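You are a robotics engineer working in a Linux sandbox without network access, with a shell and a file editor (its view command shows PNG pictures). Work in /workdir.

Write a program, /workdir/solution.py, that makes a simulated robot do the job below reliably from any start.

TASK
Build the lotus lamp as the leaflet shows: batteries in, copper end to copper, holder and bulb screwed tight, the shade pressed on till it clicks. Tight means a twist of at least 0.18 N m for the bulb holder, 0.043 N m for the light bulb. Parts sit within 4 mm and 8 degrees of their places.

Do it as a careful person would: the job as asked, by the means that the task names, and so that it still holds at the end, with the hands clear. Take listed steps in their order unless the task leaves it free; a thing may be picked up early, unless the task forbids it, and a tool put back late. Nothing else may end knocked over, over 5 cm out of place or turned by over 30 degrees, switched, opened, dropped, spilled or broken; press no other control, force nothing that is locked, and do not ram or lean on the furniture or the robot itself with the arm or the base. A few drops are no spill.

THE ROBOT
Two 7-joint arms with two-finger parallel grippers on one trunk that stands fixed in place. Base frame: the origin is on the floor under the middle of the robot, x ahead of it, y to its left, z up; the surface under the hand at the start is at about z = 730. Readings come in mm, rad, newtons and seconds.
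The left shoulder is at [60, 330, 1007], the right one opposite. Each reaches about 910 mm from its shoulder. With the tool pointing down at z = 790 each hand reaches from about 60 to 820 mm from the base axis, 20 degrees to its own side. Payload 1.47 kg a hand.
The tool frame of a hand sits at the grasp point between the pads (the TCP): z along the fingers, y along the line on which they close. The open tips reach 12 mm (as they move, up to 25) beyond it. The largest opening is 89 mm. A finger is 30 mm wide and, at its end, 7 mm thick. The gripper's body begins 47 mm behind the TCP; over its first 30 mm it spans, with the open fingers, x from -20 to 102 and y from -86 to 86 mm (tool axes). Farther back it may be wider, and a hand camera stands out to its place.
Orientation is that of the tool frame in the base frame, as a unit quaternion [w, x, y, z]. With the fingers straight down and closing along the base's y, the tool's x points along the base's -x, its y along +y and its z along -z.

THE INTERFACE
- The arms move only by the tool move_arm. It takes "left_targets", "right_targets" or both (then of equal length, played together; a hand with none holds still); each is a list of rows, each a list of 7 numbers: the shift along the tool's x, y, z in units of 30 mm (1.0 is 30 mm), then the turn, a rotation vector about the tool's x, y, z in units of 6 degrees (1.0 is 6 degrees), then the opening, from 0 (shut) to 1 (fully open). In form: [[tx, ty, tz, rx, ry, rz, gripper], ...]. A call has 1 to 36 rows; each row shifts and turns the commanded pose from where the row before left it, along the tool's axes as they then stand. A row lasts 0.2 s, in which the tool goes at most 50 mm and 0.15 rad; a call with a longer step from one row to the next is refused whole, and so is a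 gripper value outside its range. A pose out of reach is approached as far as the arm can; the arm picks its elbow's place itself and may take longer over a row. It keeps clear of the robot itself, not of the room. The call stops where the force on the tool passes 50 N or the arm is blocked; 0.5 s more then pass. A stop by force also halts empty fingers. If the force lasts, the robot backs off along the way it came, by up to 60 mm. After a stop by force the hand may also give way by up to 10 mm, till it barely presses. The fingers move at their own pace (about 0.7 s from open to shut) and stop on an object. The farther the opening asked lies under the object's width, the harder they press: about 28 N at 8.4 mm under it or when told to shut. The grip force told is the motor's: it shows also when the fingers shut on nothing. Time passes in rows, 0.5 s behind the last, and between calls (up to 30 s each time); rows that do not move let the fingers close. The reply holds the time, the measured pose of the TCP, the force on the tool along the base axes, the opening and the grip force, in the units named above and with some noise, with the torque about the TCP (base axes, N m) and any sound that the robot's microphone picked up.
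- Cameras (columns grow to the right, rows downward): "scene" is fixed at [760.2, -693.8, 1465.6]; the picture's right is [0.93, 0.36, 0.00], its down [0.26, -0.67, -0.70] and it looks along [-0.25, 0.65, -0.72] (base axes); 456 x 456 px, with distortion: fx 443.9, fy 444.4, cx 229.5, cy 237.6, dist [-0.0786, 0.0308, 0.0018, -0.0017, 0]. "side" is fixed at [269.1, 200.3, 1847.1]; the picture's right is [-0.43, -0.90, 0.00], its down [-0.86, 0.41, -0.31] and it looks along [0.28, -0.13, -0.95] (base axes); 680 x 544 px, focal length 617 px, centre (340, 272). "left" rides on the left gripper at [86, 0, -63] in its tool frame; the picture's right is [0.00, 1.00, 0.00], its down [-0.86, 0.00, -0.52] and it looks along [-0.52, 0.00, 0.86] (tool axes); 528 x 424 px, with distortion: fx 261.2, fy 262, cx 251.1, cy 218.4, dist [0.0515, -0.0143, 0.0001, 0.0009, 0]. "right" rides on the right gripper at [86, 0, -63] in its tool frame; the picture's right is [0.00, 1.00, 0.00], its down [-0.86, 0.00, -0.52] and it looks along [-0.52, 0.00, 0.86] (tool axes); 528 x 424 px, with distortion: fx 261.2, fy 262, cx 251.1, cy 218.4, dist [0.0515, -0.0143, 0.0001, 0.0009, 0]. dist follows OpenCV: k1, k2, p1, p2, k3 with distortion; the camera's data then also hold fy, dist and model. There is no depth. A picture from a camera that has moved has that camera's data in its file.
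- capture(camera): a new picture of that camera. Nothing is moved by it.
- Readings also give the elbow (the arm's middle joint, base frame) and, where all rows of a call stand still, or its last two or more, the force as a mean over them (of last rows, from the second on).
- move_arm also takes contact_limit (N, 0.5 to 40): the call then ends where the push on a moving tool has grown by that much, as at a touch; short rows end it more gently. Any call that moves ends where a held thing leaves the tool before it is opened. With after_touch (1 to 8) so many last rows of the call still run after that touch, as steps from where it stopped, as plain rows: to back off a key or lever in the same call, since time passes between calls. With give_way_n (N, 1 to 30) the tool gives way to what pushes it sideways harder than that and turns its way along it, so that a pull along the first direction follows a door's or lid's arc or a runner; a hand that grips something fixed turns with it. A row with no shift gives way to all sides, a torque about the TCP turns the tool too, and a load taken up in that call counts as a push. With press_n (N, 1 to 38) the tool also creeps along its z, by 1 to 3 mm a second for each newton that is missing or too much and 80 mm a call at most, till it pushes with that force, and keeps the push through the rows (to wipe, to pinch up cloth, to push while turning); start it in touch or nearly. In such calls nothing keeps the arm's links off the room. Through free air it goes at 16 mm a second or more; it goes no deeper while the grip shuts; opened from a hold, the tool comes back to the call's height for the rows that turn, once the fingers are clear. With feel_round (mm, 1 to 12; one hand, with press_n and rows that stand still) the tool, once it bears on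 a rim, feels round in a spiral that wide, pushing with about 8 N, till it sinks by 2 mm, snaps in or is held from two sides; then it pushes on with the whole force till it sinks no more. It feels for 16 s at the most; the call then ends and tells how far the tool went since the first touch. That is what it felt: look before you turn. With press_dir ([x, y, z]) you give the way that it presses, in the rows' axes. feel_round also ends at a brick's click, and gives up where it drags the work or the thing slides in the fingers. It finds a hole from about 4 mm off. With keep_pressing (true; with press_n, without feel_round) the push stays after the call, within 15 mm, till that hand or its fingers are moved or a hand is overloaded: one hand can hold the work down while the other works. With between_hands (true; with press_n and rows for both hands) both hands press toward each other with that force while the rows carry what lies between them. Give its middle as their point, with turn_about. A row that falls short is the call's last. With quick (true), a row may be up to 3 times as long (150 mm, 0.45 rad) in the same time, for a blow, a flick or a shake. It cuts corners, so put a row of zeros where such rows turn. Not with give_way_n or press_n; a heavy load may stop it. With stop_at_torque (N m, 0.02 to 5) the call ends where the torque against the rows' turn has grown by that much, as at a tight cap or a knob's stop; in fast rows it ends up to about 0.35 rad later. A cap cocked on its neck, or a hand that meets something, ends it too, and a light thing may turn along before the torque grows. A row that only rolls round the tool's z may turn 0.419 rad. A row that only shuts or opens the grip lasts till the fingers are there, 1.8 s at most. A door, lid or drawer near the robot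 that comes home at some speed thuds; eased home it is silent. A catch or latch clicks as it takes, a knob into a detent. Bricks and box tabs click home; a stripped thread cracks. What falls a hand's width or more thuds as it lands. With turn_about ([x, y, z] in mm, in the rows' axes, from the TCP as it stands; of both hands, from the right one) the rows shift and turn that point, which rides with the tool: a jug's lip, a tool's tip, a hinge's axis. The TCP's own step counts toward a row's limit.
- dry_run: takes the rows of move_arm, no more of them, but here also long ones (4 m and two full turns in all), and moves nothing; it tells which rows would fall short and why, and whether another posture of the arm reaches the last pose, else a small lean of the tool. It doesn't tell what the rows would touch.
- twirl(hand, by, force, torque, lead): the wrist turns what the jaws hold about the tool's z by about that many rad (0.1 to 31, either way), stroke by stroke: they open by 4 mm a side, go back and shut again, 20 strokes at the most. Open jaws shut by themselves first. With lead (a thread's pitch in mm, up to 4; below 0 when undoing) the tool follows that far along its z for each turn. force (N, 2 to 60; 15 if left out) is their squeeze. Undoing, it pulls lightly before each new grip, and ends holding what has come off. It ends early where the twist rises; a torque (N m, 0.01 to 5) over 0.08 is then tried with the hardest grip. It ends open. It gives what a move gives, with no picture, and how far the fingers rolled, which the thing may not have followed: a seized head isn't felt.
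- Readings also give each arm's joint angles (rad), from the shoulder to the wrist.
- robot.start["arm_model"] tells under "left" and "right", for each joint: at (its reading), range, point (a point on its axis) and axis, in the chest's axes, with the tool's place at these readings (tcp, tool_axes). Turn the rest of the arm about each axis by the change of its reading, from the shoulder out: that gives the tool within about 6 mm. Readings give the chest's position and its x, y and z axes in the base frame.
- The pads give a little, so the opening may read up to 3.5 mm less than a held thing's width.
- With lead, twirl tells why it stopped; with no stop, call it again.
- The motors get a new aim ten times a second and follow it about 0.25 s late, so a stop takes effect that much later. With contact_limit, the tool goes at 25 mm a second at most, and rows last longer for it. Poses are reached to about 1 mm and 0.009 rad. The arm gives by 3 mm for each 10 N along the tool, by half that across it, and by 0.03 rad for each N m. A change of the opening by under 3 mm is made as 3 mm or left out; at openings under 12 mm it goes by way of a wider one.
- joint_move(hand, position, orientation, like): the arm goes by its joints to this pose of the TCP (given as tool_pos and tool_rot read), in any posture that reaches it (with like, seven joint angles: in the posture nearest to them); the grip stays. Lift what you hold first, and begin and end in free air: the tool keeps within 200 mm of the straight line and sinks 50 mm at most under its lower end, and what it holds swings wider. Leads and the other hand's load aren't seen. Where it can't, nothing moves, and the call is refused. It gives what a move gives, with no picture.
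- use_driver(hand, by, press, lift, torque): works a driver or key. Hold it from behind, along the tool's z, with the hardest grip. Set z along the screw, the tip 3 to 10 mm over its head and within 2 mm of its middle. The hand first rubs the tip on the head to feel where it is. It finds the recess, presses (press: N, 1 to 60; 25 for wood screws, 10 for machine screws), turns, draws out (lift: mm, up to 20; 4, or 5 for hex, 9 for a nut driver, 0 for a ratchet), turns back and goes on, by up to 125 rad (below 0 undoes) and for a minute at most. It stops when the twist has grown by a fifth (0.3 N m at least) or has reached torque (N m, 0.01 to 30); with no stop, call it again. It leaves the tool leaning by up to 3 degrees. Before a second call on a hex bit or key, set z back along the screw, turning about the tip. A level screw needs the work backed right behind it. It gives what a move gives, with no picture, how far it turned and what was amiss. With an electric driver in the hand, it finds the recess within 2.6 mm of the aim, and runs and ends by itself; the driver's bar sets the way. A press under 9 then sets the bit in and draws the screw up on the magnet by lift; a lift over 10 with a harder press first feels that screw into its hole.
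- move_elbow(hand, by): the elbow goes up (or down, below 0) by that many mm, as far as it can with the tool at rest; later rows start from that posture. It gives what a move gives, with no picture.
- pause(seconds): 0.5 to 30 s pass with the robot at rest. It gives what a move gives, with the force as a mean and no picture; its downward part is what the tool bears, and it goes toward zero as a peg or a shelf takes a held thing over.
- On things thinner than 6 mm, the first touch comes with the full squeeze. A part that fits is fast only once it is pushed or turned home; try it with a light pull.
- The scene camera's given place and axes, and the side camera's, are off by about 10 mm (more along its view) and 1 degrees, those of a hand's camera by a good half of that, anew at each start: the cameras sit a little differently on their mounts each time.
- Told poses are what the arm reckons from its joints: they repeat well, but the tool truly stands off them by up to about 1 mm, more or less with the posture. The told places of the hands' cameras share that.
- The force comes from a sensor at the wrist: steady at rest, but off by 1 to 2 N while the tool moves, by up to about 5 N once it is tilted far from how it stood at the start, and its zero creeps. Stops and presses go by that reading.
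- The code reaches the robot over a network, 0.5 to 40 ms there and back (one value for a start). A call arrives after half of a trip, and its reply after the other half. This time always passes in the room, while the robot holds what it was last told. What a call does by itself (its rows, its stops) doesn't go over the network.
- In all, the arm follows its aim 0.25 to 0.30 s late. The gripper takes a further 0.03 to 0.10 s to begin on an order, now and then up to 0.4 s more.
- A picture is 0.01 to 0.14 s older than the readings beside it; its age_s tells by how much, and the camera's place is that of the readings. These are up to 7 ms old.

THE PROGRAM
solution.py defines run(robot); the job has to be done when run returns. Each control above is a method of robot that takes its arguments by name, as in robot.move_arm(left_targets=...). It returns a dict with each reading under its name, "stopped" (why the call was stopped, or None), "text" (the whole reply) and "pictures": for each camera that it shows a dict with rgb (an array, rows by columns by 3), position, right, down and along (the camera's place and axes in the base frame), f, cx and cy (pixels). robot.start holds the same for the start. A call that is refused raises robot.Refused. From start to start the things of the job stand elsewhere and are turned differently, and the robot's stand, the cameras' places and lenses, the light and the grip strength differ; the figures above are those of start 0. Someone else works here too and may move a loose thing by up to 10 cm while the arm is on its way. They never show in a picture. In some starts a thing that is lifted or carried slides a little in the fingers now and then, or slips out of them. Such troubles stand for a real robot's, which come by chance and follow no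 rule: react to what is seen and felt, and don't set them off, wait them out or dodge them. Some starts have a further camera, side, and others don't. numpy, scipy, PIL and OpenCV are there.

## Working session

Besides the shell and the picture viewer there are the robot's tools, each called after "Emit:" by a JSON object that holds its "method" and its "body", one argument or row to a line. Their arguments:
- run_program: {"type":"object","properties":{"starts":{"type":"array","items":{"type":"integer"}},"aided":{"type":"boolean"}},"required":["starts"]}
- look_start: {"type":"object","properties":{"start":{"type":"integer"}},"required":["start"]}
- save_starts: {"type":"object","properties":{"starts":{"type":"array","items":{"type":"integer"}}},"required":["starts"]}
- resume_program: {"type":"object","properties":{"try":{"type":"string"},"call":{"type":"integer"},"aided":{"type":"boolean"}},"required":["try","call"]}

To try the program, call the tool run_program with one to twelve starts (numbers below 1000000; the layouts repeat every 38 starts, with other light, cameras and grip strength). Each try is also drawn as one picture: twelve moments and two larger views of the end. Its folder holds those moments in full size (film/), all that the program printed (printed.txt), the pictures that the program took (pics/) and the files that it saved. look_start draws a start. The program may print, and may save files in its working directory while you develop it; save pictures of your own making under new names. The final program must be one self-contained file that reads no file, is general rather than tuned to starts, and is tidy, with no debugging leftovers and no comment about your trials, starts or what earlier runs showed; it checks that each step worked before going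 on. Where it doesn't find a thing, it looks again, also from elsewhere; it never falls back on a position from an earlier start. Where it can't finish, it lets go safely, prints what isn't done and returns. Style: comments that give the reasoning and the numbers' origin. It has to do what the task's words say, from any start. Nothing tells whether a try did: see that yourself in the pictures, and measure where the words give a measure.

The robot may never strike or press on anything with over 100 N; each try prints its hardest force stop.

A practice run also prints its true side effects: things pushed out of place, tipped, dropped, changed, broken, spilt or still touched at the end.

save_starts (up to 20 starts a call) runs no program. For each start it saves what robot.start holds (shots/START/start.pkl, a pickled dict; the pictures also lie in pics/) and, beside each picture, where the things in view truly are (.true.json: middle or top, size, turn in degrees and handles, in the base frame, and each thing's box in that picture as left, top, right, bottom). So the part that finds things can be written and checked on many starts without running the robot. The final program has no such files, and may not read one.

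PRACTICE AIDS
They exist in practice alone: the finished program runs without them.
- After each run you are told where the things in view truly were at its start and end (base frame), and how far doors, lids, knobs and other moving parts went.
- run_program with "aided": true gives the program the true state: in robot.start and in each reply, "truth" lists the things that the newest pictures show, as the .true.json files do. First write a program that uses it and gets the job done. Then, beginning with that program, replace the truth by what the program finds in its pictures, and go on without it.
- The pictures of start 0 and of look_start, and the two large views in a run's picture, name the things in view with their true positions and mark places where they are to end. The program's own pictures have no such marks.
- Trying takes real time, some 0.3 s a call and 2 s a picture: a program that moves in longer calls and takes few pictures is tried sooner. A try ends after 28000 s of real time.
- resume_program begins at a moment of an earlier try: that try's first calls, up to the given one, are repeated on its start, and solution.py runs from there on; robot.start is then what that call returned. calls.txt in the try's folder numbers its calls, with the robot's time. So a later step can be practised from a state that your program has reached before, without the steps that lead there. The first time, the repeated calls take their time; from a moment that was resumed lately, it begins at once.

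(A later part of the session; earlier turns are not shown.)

View /workdir/tmp/b.png

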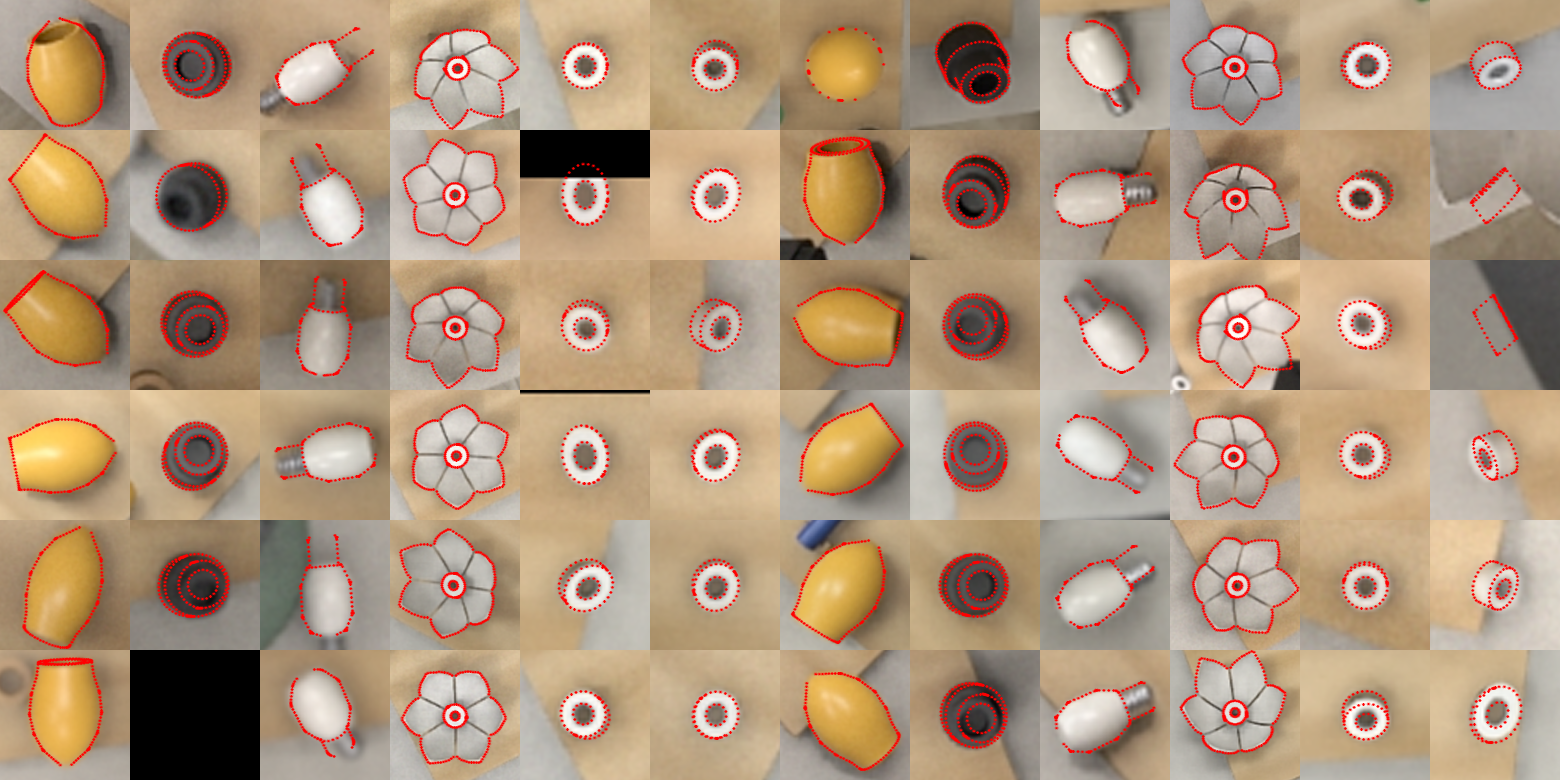

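```bash
cd /workdir && ls -la . src dev && cat src/a_base.py src/b_arm.py
```

```text
.:
total 152
drwxr-xr-x  9 agent agent  4096 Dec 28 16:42 .
drwxr-xr-x 22 root  root   4096 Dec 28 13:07 ..
-rw-r--r--  1 agent agent  2917 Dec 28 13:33 ba.py
drwxr-xr-x  2 agent agent  4096 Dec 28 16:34 dev
-rw-r--r--  1 agent agent  6655 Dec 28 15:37 fit0.py
-rw-r--r--  1 agent agent  1034 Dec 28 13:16 geo.py
-rw-r--r--  1 agent agent   999 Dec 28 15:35 lay.py
-rw-r--r--  1 agent agent   920 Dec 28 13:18 leaf.py
-rw-r--r--  1 agent agent   917 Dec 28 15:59 leaf2.py
-rw-r--r--  1 agent agent  1395 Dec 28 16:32 learn.py
-rw-r--r--  1 agent agent   824 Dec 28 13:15 mont.py
-rw-r--r--  1 agent agent  1801 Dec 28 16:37 off.py
-rw-r--r--  1 agent agent  1799 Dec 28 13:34 ortho.py
drwxr-xr-x  2 agent agent  4096 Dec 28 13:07 pics
drwxr-xr-x 34 agent agent  4096 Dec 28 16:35 runs
drwxr-xr-x 40 agent agent  4096 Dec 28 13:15 shots
-rw-r--r--  1 agent agent 16641 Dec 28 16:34 solution.py
drwxr-xr-x  2 agent agent  4096 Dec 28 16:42 src
drwxr-xr-x  3 agent agent  4096 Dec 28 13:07 start0
-rw-r--r--  1 agent agent   869 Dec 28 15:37 t1.py
-rw-r--r--  1 agent agent  2070 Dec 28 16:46 t10.py
-rw-r--r--  1 agent agent   385 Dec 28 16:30 t2.py
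-rw-r--r--  1 agent agent   470 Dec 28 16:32 t3.py
-rw-r--r--  1 agent agent  1944 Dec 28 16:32 t4.py
-rw-r--r--  1 agent agent  1644 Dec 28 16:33 t5.py
-rw-r--r--  1 agent agent  1377 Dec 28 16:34 t6.py
-rw-r--r--  1 agent agent   763 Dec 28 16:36 t7.py
-rw-r--r--  1 agent agent  1461 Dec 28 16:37 t8.py
-rw-r--r--  1 agent agent   706 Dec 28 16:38 t9.py
-rw-r--r--  1 agent agent   922 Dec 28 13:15 tab.py
drwxr-xr-x  2 agent agent  4096 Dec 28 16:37 tmp
-rw-r--r--  1 agent agent   240 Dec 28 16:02 tru.py
-rw-r--r--  1 agent agent  1318 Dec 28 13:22 zoomg.py

dev:
total 112
drwxr-xr-x 2 agent agent 4096 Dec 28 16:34 .
drwxr-xr-x 9 agent agent 4096 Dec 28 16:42 ..
-rw-r--r-- 1 agent agent  798 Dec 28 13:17 e1.py
-rw-r--r-- 1 agent agent 1071 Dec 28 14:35 e10.py
-rw-r--r-- 1 agent agent 2853 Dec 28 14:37 e11.py
-rw-r--r-- 1 agent agent 1054 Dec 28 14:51 e12.py
-rw-r--r-- 1 agent agent  821 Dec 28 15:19 e13.py
-rw-r--r-- 1 agent agent 2168 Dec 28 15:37 e14.py
-rw-r--r-- 1 agent agent  403 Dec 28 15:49 e15.py
-rw-r--r-- 1 agent agent 2011 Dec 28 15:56 e16.py
-rw-r--r-- 1 agent agent  750 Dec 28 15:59 e17.py
-rw-r--r-- 1 agent agent  877 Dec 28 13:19 e2.py
-rw-r--r-- 1 agent agent 1254 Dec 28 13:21 e3.py
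-rw-r--r-- 1 agent agent 1805 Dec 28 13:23 e4.py
-rw-r--r-- 1 agent agent 1415 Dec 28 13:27 e5.py
-rw-r--r-- 1 agent agent  818 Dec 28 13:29 e6.py
-rw-r--r-- 1 agent agent  882 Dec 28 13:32 e7.py
-rw-r--r-- 1 agent agent 1175 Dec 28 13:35 e8.py
-rw-r--r-- 1 agent agent 1577 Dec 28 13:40 e9.py
-rw-r--r-- 1 agent agent 2334 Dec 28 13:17 lib0.py
-rw-r--r-- 1 agent agent 4419 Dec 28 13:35 lib1.py
-rw-r--r-- 1 agent agent 5342 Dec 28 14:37 lib2.py
-rw-r--r-- 1 agent agent 1203 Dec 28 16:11 s1.py
-rw-r--r-- 1 agent agent 1256 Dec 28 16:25 s2.py
-rw-r--r-- 1 agent agent   42 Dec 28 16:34 s3.py
-rw-r--r-- 1 agent agent  791 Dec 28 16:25 survey.py

src:
total 64
drwxr-xr-x 2 agent agent 4096 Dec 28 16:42 .
drwxr-xr-x 9 agent agent 4096 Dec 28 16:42 ..
-rw-r--r-- 1 agent agent 2260 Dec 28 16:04 a_base.py
-rw-r--r-- 1 agent agent 8053 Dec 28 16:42 b_arm.py
-rw-r--r-- 1 agent agent 5155 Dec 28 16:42 c_view.py
-rw-r--r-- 1 agent agent 8505 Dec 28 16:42 d_fit.py
-rw-r--r-- 1 agent agent  472 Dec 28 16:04 dbg.py
-rw-r--r-- 1 agent agent 5685 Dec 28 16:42 e_parts.py
-rw-r--r-- 1 agent agent 8901 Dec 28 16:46 f_map.py
import itertools

import cv2
import numpy as np
from scipy.optimize import least_squares
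from scipy.spatial.transform import Rotation

UP = np.array([0.0, 0.0, 1.0])
TABLE = 730.0           # given height of the table top
BOARD = TABLE + 6       # the two parts boards are 6 mm thick
FULL_GAP = 88.8         # finger gap that the opening 1 reads


class Trouble(Exception):
    """A step did not go as planned; it can be tried again after a fresh look."""


class GiveUp(Exception):
    """The job cannot be finished."""


# ---------------------------------------------------------------- geometry
# Poses are 4 x 4 matrices in the base frame, lengths are in mm, angles in degrees.

def unit(v):
    return v / np.maximum(np.linalg.norm(v, axis=-1, keepdims=True), 1e-9)


def wrap(angle, period=360.0):
    return (angle + period / 2) % period - period / 2


def bearing(v):
    return np.degrees(np.arctan2(v[1], v[0]))


def level(angle):
    """The level unit vector with that bearing."""
    return np.array([np.cos(np.radians(angle)), np.sin(np.radians(angle)), 0.0])


def turn(vector):
    """Rotation matrix of a rotation vector in degrees."""
    return cv2.Rodrigues(np.radians(np.array(vector, float)))[0]


def turn_vector(rot):
    return np.degrees(Rotation.from_matrix(rot).as_rotvec())


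def swing(a, b):
    """Rotation vector of the shortest turn that takes direction a to direction b."""
    axis = np.cross(a, b)
    return unit(axis) * np.degrees(np.arctan2(np.linalg.norm(axis), a @ b))


def pose(position=(0, 0, 0), rot=np.eye(3)):
    result = np.eye(4)
    result[:3, :3], result[:3, 3] = rot, position
    return result


def shifted(frame, by):
    return pose(frame[:3, 3] + by, frame[:3, :3])


def carry(frame, points):
    return points @ frame[:3, :3].T + frame[:3, 3]


inverse = np.linalg.inv
FINGERS_DOWN = np.diag([1.0, -1.0, -1.0])


def tool(yaw, lean=0.0):
    """Tool orientation with the camera side toward yaw and the fingers leaning toward that side."""
    return turn(UP * yaw) @ turn([0, -lean, 0]) @ FINGERS_DOWN


def split(rot):
    """A tool orientation as (swing of the fingers from straight down, yaw of the camera side)."""
    tip = swing(-UP, rot[:, 2])
    return tip, bearing(turn(-tip) @ rot[:, 0])


# ---------------------------------------------------------------- the arms

CAMERA = np.array([86.0, 0.0, -63.0])   # given place of a hand's camera in the tool frame
CAMERA_TILT = 31.0                      # it looks back toward the fingers by this much


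def fingertip(gap):
    """How far the tips reach beyond the TCP: they swing on 55 mm links, 12 open and 25 nearly shut."""
    return np.sqrt(55 ** 2 - (gap / 2 - 8.93) ** 2) - 30.04


def gripper_boxes(gap):
    """The hand as boxes (lowest and highest corner) in the tool frame: six for the fingers, then the rest."""
    pad, tip = gap / 2, fingertip(gap)
    finger = np.array([[[-15.5, pad, tip - 11], [15.5, pad + 7.5, tip]],
                       [[-16, pad, tip - 46], [16, pad + 14, tip - 11]],
                       [[-16, pad, tip - 75], [16, pad + 23, tip - 46]]])
    rest = [[[-12, -pad - 45, -100], [12, pad + 45, tip - 60]],     # knuckles
            [[-26, -55, -85], [26, 55, -46]],                       # palm
            [[-60, -48, -330], [42, 48, -83]],                      # motor and wrist
            [[24, -14, -110], [113, 14, -60]]]                      # camera on its bracket
    return np.concatenate([finger, np.sort(finger * [1, -1, 1], axis=1), rest])


def corners(box):
    return np.array(list(itertools.product(*box.T)))


class Arm:
    """One arm. Rows count from the commanded pose, so that pose is tracked here."""

    def __init__(self, robot, side):
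        self.robot, self.side = robot, side
        self.sign = 1 if side == "left" else -1
        self.shoulder = np.array([60.0, 330.0 * self.sign, 1007.0])
        self.mount = np.zeros(6)        # how the camera sits off its told place
        self.heard = ""
        self.read(robot.start)
        self.command, self.adrift = self.pose, False
        self.opening = min(1.0, self.gap / FULL_GAP)

    def read(self, reply):
        w, x, y, z = reply[self.side + "_tool_rot"]
        self.pose = pose(reply[self.side + "_tool_pos"], Rotation.from_quat([x, y, z, w]).as_matrix())
        self.force = np.array(reply[self.side + "_wrist_force"])
        self.gap = reply[self.side + "_finger_gap"]
        self.squeeze = reply[self.side + "_finger_force"]
        self.joints = np.degrees(reply[self.side + "_joint angles"])
        self.stopped = reply.get("stopped") or ""
        self.heard += " ".join(line for line in reply.get("text", "").splitlines() if "heard" in line)

    def heading(self, point):
        return bearing(point[:2] - self.shoulder[:2])

    def roll(self, goal):
        """About how far the last joint stands from the middle of its range of +-175 degrees."""
        return wrap(split(goal[:3, :3])[1] - self.heading(goal[:3, 3]))

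    def stretch(self, goal):
        """Distance from shoulder to wrist (640 at most); the wrist is 247 up the tool and 76 beside it."""
        wrist = goal[:3, 3] - 247 * goal[:3, 2] - self.shoulder
        along = wrist @ goal[:3, 2]
        return np.hypot(np.linalg.norm(wrist - along * goal[:3, 2]) - 76, along)

    def path(self, goals, step=45.0):
        """Poses, one a row, through the goals. The yaw takes the way round that the last joint allows."""
        at, (tip, yaw) = self.command[:3, 3], split(self.command[:3, :3])
        near = self.heading(at) + self.sign * self.joints[6]
        yaw = near + wrap(yaw - near)
        poses = []
        for goal in goals:
            to, (to_tip, to_yaw) = goal[:3, 3], split(goal[:3, :3])
            if abs(wrap(to_yaw - yaw)) < 25 and np.linalg.norm(to - at) < 150:
                to_yaw = yaw + wrap(to_yaw - yaw)
            else:
                to_yaw = self.heading(to) + self.roll(goal)
            angle = np.linalg.norm(to_tip - tip) + abs(to_yaw - yaw)
            count = int(max(np.linalg.norm(to - at) / step, angle / min(8.0, step))) + 1    # a row may turn 8.6
            for t in np.arange(1, count + 1) / count:
                rot = turn(tip + (to_tip - tip) * t) @ tool(yaw + (to_yaw - yaw) * t)
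                poses.append(pose(at + (to - at) * t, rot))
            at, tip, yaw = to, to_tip, to_yaw
        return poses

    def rows(self, poses):
        steps = [inverse(a) @ b for a, b in zip([self.command] + poses, poses)]
        rows = [np.r_[s[:3, 3] / 30, turn_vector(s[:3, :3]) / 6, self.opening] for s in steps]
        return {self.side + "_targets": np.round(rows, 6).tolist()}

    def can_reach(self, *goals):
        poses = self.path(goals)
        poses = poses[::-(len(poses) // 36 + 1)][::-1]
        return "every row is in reach" in self.robot.dry_run(**self.rows(poses))["text"]

    def run(self, poses, **options):
        for first in range(0, len(poses), 36):
            batch = poses[first:first + 36]
            self.read(self.robot.move_arm(**self.rows(batch), **options))
            self.command = batch[-1]
            if self.stopped:
                break

    def lose_track(self):
        self.command, self.adrift = self.pose, True

    def move(self, *goals, gap=None, step=45.0, free=True):
        """Goes through the goals and checks the arrival. free: the tool ends touching nothing."""
        if gap is not None:
            self.opening = min(1.0, gap / FULL_GAP)
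        self.run(self.path(goals, step) + [goals[-1]])
        miss = inverse(self.command) @ self.pose
        far = np.linalg.norm(miss[:3, 3]) > 6 or np.linalg.norm(turn_vector(miss[:3, :3])) > 3
        if self.stopped or (far and not self.adrift):
            self.lose_track()
            raise Trouble(f"the {self.side} hand did not arrive ({self.stopped or 'out of reach'})")
        if free:
            # The joints stick by about 0.5 mm, so one reading corrects only a third of the belief.
            share = 1.0 if self.adrift else 0.35
            self.command = self.command @ pose(miss[:3, 3] * share, turn(turn_vector(miss[:3, :3]) * share))
            self.adrift = False

    def touch(self, goal, limit, step=4.0):
        """Goes straight toward the goal; true if a push of that many newtons ended it early."""
        start = self.command[:3, 3]
        self.run(self.path([goal], step), contact_limit=limit)
        if not self.stopped:
            return False
        if "as much as was asked" not in self.stopped:
            self.lose_track()
            raise Trouble(f"the {self.side} hand was stopped ({self.stopped})")
        way = unit(goal[:3, 3] - start)
        self.command = pose(start + way * ((self.pose[:3, 3] - start) @ way), goal[:3, :3])
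        return True

    def fingers(self, gap):
        self.opening = min(1.0, gap / FULL_GAP)
        self.run([self.command] * 3)

    def press(self, newtons, **options):
        """Pushes straight down, however the tool stands."""
        self.run([self.command] * 2, press_n=newtons, press_dir=(-self.command[2, :3]).tolist(), **options)
        self.lose_track()

    def rest(self):
        """Goes beside the work, into the posture that leaves every joint the most room."""
        goal = pose([400, 60 + 370 * self.sign, 1090], tool(0))
        high = shifted(self.command, UP * max(0, goal[2, 3] - self.command[2, 3]))
        self.move(self.drawn_in(high))
        x, y, z, w = Rotation.from_matrix(goal[:3, :3]).as_quat().tolist()
        like = np.radians([-self.sign * self.heading(goal[:3, 3]), -25, 0, 122, 0, 83, 0])
        try:
            self.read(self.robot.joint_move(hand=self.side, position=goal[:3, 3].tolist(),
                                            orientation=[w, x, y, z], like=like.tolist()))
            self.lose_track()
        except self.robot.Refused:
            self.move(goal)

    def drawn_in(self, goal):
        """The goal, moved level toward the shoulder as far as the arm's length demands."""
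        while self.stretch(goal) > 625 and np.linalg.norm(goal[:2, 3] - self.shoulder[:2]) > 300:
            goal = shifted(goal, -10 * level(self.heading(goal[:3, 3])))
        return goal

    def look(self):
        return View(self.robot.capture(camera=self.side)["pictures"][self.side], self)
```

```bash
cd /workdir && cat src/c_view.py src/d_fit.py
```

```text
# ---------------------------------------------------------------- pictures

class View:
    """A picture of a hand's camera with the camera's corrected place."""

    def __init__(self, picture, arm):
        self.rgb = np.ascontiguousarray(picture["rgb"], np.uint8)
        self.focal = np.array([picture["f"], picture.get("fy", picture["f"])], float)
        self.centre = np.array([picture["cx"], picture["cy"]], float)
        self.dist = np.array(picture.get("dist", [0] * 5), float)
        axes = Rotation.from_matrix(np.array([picture["right"], picture["down"], picture["along"]]).T)
        self.told = pose(picture["position"], axes.as_matrix())
        self.hand, self.gap = arm.pose, arm.gap
        self.correct(arm.mount)
        # Logarithms make contrast independent of the light's strength: brightness, red-green, yellow-blue.
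        log = np.log(cv2.GaussianBlur(self.rgb.astype(np.float32), (0, 0), 0.6) + 16)
        red, green, blue = cv2.split(log)
        self.tones = np.dstack([log.mean(2), 1.3 * (red - green), 1.3 * ((red + green) / 2 - blue)])

    def correct(self, mount):
        frame = self.told @ pose(mount[:3], turn(mount[3:]))
        self.eye, self.axes = frame[:3, 3], frame[:3, :3]
        self.clear = np.zeros(self.rgb.shape[:2], np.uint8)
        self.clear[3:-3, 3:-3] = 1
        self.hide_hand(self.hand, self.gap)

    def hide(self, points):
        """Leaves out the part of the picture that a convex thing with these corners covers."""
        points = points[(points - self.eye) @ self.axes[:, 2] > 15]
        if len(points) > 2:
            cv2.fillConvexPoly(self.clear, cv2.convexHull(np.round(self.project(points)).astype(np.int32)), 0)

    def hide_hand(self, hand, gap):
        for box in gripper_boxes(gap)[:8]:
            self.hide(carry(hand, corners(box + [[-0.5], [0.5]])))

    def shows(self, points):
        column, row = np.clip(np.round(self.project(points)).astype(int), 0, np.array(self.clear.shape[::-1]) - 1).T
        return self.clear[row, column].T > 0

    def project(self, points):
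        q = (points - self.eye) @ self.axes
        depth = np.maximum(q[..., 2], 1e-3)
        x, y = np.clip(q[..., 0] / depth, -2, 2), np.clip(q[..., 1] / depth, -2, 2)
        k1, k2, p1, p2, k3 = self.dist
        r = np.minimum(x * x + y * y, 3)
        bent = [x * k + 2 * p1 * x * y + p2 * (r + 2 * x * x), y * k + p1 * (r + 2 * y * y) + 2 * p2 * x * y]
        return np.stack(bent, -1) * self.focal + self.centre

    def rays(self, pixels):
        """Unit directions of these pixels in the camera's own axes."""
        flat = ((pixels - self.centre) / self.focal).reshape(-1, 1, 2)
        flat = cv2.undistortPoints(flat, np.eye(3), self.dist).reshape(-1, 2)
        return unit(np.c_[flat, np.ones(len(flat))])

    def sample(self, image, points):
        """Values of the image where a 2D array of points shows; 0 outside the picture."""
        return cv2.remap(image, self.project(points).astype(np.float32), None, cv2.INTER_LINEAR)
def calibrate(views):
    """How the camera truly sits on the hand, from marks that show in two of its pictures.

    With the right mount the two rays to a mark meet. Returns the mount and the marks' places.
    """
    sift, matcher = cv2.SIFT_create(contrastThreshold=0.015), cv2.BFMatcher()
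    found = []
    for view in views:
        marks, looks = sift.detectAndCompute(cv2.cvtColor(view.rgb, cv2.COLOR_RGB2GRAY), None)
        if len(marks) > 10:
            # OpenCV's SIFT reports its marks a quarter of a pixel too far right and down.
            found.append((view.told, view.rays(np.array([m.pt for m in marks]) - 0.25), looks))
    pairs = [((a[0], b[0]), (a[1][best.queryIdx], b[1][best.trainIdx]))
             for a, b in itertools.combinations(found, 2)
             for best, second in matcher.knnMatch(a[2], b[2], 2)
             if best.distance < 0.7 * second.distance
             and a[1][best.queryIdx] @ b[1][best.trainIdx] < 0.9999]    # the fingers never move in the picture
    if len(pairs) < 60:
        raise Trouble("the pictures show too little to check the camera")
    frames, rays = (np.array(column) for column in zip(*pairs))

    def lines(mount):
        cameras = frames @ pose(mount[:3], turn(mount[3:]))
        return cameras[..., :3, 3], (cameras[..., :3, :3] @ rays[..., None])[..., 0]

    def misses(mount):
        eyes, ways = lines(mount)
        normals = np.cross(unit(eyes[:, 1] - eyes[:, 0])[:, None], ways)
        angles = (normals[:, 0] * ways[:, 1]).sum(1) / np.linalg.norm(normals, axis=(1, 2))
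        return angles * views[0].focal[0]

    mount = np.zeros(6)
    for pixels in (5, 2, 0.7, 0.3):
        mount = least_squares(misses, mount, loss="cauchy", f_scale=pixels).x
    eyes, ways = lines(mount)
    across = np.cross(ways[:, 0], ways[:, 1])
    square = np.maximum((across ** 2).sum(1), 1e-9)
    depth = (np.cross(eyes[:, 1] - eyes[:, 0], ways[:, 1]) * across).sum(1) / square
    sure = (abs(misses(mount)) < 0.5) & (square > 0.02) & (depth > 0)
    return mount, (eyes[:, 0] + ways[:, 0] * depth[:, None])[sure]


# ---------------------------------------------------------------- shapes and their fit to pictures

def spaced(line, step):
    """Points about a step apart along a broken line, and the line's direction at each."""
    points, ways = [], []
    for a, b in zip(line[:-1], line[1:]):
        count = max(1, round(np.linalg.norm(b - a) / step))
        points.append(a + (np.arange(count)[:, None] + 0.5) / count * (b - a))
        ways.append(np.tile(unit(b - a), (count, 1)))
    return np.vstack(points), np.vstack(ways)


def circle(radius, height, step):
    angles = np.linspace(0, 2 * np.pi, int(np.clip(2 * np.pi * radius / step, 12, 90)) + 1)
    return np.c_[radius * np.cos(angles), radius * np.sin(angles), np.full(len(angles), height)]


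def box_edges(low, high):
    """Rows of point and the normals of the two faces that meet there, along the edges of a box."""
    box, rows = np.array([low, high], float), []
    for axis, i, j in itertools.product(range(3), (0, 1), (0, 1)):
        first, second = (axis + 1) % 3, (axis + 2) % 3
        ends = box.copy()
        ends[:, first], ends[:, second] = box[i, first], box[j, second]
        rows += [[point, (2 * i - 1) * np.eye(3)[first], (2 * j - 1) * np.eye(3)[second]]
                 for point in spaced(ends, 2.5)[0]]
    return np.array(rows)


class Shape:
    """A body turned about z from a profile of (radius, height), with what stands out from it.

    rings are its sharp round edges; petal is half the rim of one of its fold petals;
    blocks are boxes on it, each there four times, mirrored in x and y.
    """

    def __init__(self, profile, rings, petal=(), fold=1, blocks=()):
        self.profile, self.petal, self.fold = np.array(profile, float), np.array(petal, float), fold
        self.middle = np.array([0, 0, self.profile[[0, -1], 1].mean()])
        wall, ways = spaced(self.profile, 2.0)
        slopes = np.arctan2(-ways[:, 0], ways[:, 1])
        # At a rounded outer corner the outline stays while the normal sweeps from one wall to the next.
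        legs = np.diff(self.profile, axis=0)
        legs = np.arctan2(-legs[:, 0], legs[:, 1])
        for corner, before, after in zip(self.profile[1:], legs, legs[1:]):
            if tuple(corner) not in rings:
                sweep = np.arange(before, after, 0.08)[1:]
                wall, slopes = np.vstack([wall, np.tile(corner, (len(sweep), 1))]), np.r_[slopes, sweep]
        self.wall = np.c_[wall, np.cos(slopes), np.sin(slopes)]
        self.blocks = [np.sort(np.array(block) * [x, y, 1], axis=0)
                       for block in blocks for x in (1, -1) for y in (1, -1)]
        self.creases = np.vstack([np.zeros((0, 3, 3))] + [box_edges(*block) for block in self.blocks])
        lines = [self.petal * [1, side, 1] @ turn(UP * 360 * k / fold).T
                 for k in range(fold) for side in (1, -1) if len(petal)]
        lines += [circle(*ring, 2.0) for ring in rings]
        self.points, self.ways = (np.vstack(column) for column in zip(*(spaced(line, 3.0) for line in lines)))

    def surface(self):
        """Points about 3 mm apart all over the shape."""
        skin = np.vstack([[0, self.profile[0, 1]], self.profile, [0, self.profile[-1, 1]]])
        points = [circle(radius, height, 3.0) for radius, height in np.vstack([spaced(skin, 3.0)[0], self.profile])]
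        points += [self.creases[:, 0]]
        if len(self.petal):
            rim = spaced(np.vstack([[10, 5, 3], self.petal]), 3.0)[0]       # petals spring from low on the hub
            blade = np.vstack([spaced(np.array([p, p * [1, -1, 1]]), 3.0)[0] for p in rim] + [rim, rim * [1, -1, 1]])
            points += [blade @ turn(UP * 360 * k / self.fold).T for k in range(self.fold)]
        return np.vstack(points)

    def edges(self, eye):
        """The edge points that an eye sees, and for each the direction across the edge."""
        radius, height, out, up = self.wall.T
        cosine = (radius * out - up * (eye[2] - height)) / np.maximum(out * np.hypot(*eye[:2]), 1e-6)
        grazed = abs(cosine) < 1
        angle = np.arctan2(eye[1], eye[0]) + np.r_[np.arccos(cosine[grazed]), -np.arccos(cosine[grazed])]
        radius, height, out, up = np.tile(self.wall[grazed], (2, 1)).T
        facing = (self.creases[:, 1:] * (eye - self.creases[:, :1])).sum(2) > 0
        outline = self.creases[facing[:, 0] != facing[:, 1]]
        sharp = np.vstack([self.points, outline[:, 0]])
        ways = np.vstack([self.ways, np.cross(outline[:, 1], outline[:, 2])])
        points = np.vstack([np.c_[radius * np.cos(angle), radius * np.sin(angle), height], sharp])
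        normals = np.vstack([np.c_[out * np.cos(angle), out * np.sin(angle), up], unit(np.cross(ways, sharp - eye))])
        sight = points[:, None] + unit(eye - points)[:, None] * np.array([[1, 2, 4, 7, 11, 16, 22, 30]]).T
        body = np.interp(sight[..., 2] + 0.02, self.profile[:, 1], self.profile[:, 0], 0, 0)
        seen = (np.hypot(sight[..., 0], sight[..., 1]) > body - 0.25).all(1)
        for low, high in self.blocks:
            seen &= ~((sight > low + 0.05) & (sight < high - 0.05)).all(2).any(1)
        return points[seen], normals[seen]


def find_edges(shape, frame, views, reach):
    """Looks up to reach mm across each edge of the shape for an edge in the pictures.

    Returns rows of point, normal, offset of the edge found, its weight (0 to 1) and the pixel size.
    """
    steps = np.linspace(-1, 1, 25)
    rows = [np.zeros((0, 9))]
    for view in views:
        points, normals = shape.edges(carry(inverse(frame), view.eye))
        points, normals = carry(frame, points), normals @ frame[:3, :3].T
        clear = view.shows(points)
        points, normals = points[clear], normals[clear]
        if not len(points):
            continue
        pixel = np.linalg.norm(points - view.eye, axis=1) / view.focal[0]
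        span = np.maximum(reach, 1.5 * pixel)
        line = points[:, None] + normals[:, None] * (span[:, None] * steps)[..., None]
        half = (normals * 0.7 * pixel[:, None])[:, None]
        rise = np.linalg.norm(view.sample(view.tones, line + half) - view.sample(view.tones, line - half), axis=2)
        peak = np.zeros_like(rise)
        peak[:, 1:-1] = (rise[:, 1:-1] >= rise[:, :-2]) & (rise[:, 1:-1] > rise[:, 2:])
        each, best = np.arange(len(rise)), np.clip(np.argmax(peak * np.sqrt(rise) * np.exp(-steps ** 2), 1), 1, 23)
        before, top, after = (rise[each, best + k] for k in (-1, 0, 1))
        between = np.clip(0.5 * (before - after) / np.minimum(before - 2 * top + after, -1e-6), -0.5, 0.5)
        # Grain makes steps of about 0.03 in the tones; from 0.18 on an edge is beyond doubt.
        weight = np.clip((top - 0.03) / 0.15, 0, 1) * peak[each, best]
        rows.append(np.c_[points, normals, (steps[best] + between / 12) * span, weight, pixel])
    return np.vstack(rows)


def agreement(shape, frame, views):
    """The share of the shape's edges, 0 to 1, that the pictures show within a pixel of their place."""
    rows = find_edges(shape, frame, views, 0)
    return (rows[:, 7] * np.exp(-0.5 * (rows[:, 6] / rows[:, 8]) ** 2)).sum() / max(len(rows), 30)


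def fit(shape, guess, views, reach=4.0, slack=(20, 20, 20, 20, 20, 20), axes=np.eye(3)):
    """Moves the shape from the guess till its edges lie on those of the pictures.

    slack tells how far the guess may be wrong: mm along the axes, then degrees about them.
    """
    both = np.kron(np.eye(2), axes)
    stiffness = both @ np.diag(np.r_[slack[:3], np.radians(slack[3:])] ** -2.0) @ both.T
    frame = guess
    for span in reach * np.array([1, 1, 0.7, 0.7, 0.5, 0.35, 0.25, 0.2]):
        rows = find_edges(shape, frame, views, span)
        centre = carry(frame, shape.middle)
        slopes = np.c_[rows[:, 3:6], np.cross(rows[:, :3] - centre, rows[:, 3:6])]
        offset, weight, pixel = rows[:, 6:].T
        strayed = np.r_[centre - carry(guess, shape.middle), np.radians(turn_vector(frame[:3, :3] @ guess[:3, :3].T))]
        change = np.zeros(6)
        for narrowing in (2, 3, 4, 5):
            misfit = (offset - slopes @ change) * narrowing / np.maximum(span, 2 * pixel)
            trust = weight / (1 + misfit ** 2) / (2 * pixel) ** 2
            change = np.linalg.solve(slopes.T @ (slopes * trust[:, None]) + stiffness,
                                     slopes.T @ (trust * offset) - stiffness @ strayed)
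        frame = pose(centre + change[:3], turn(np.degrees(change[3:]))) @ shifted(frame, -centre)
    return frame
```

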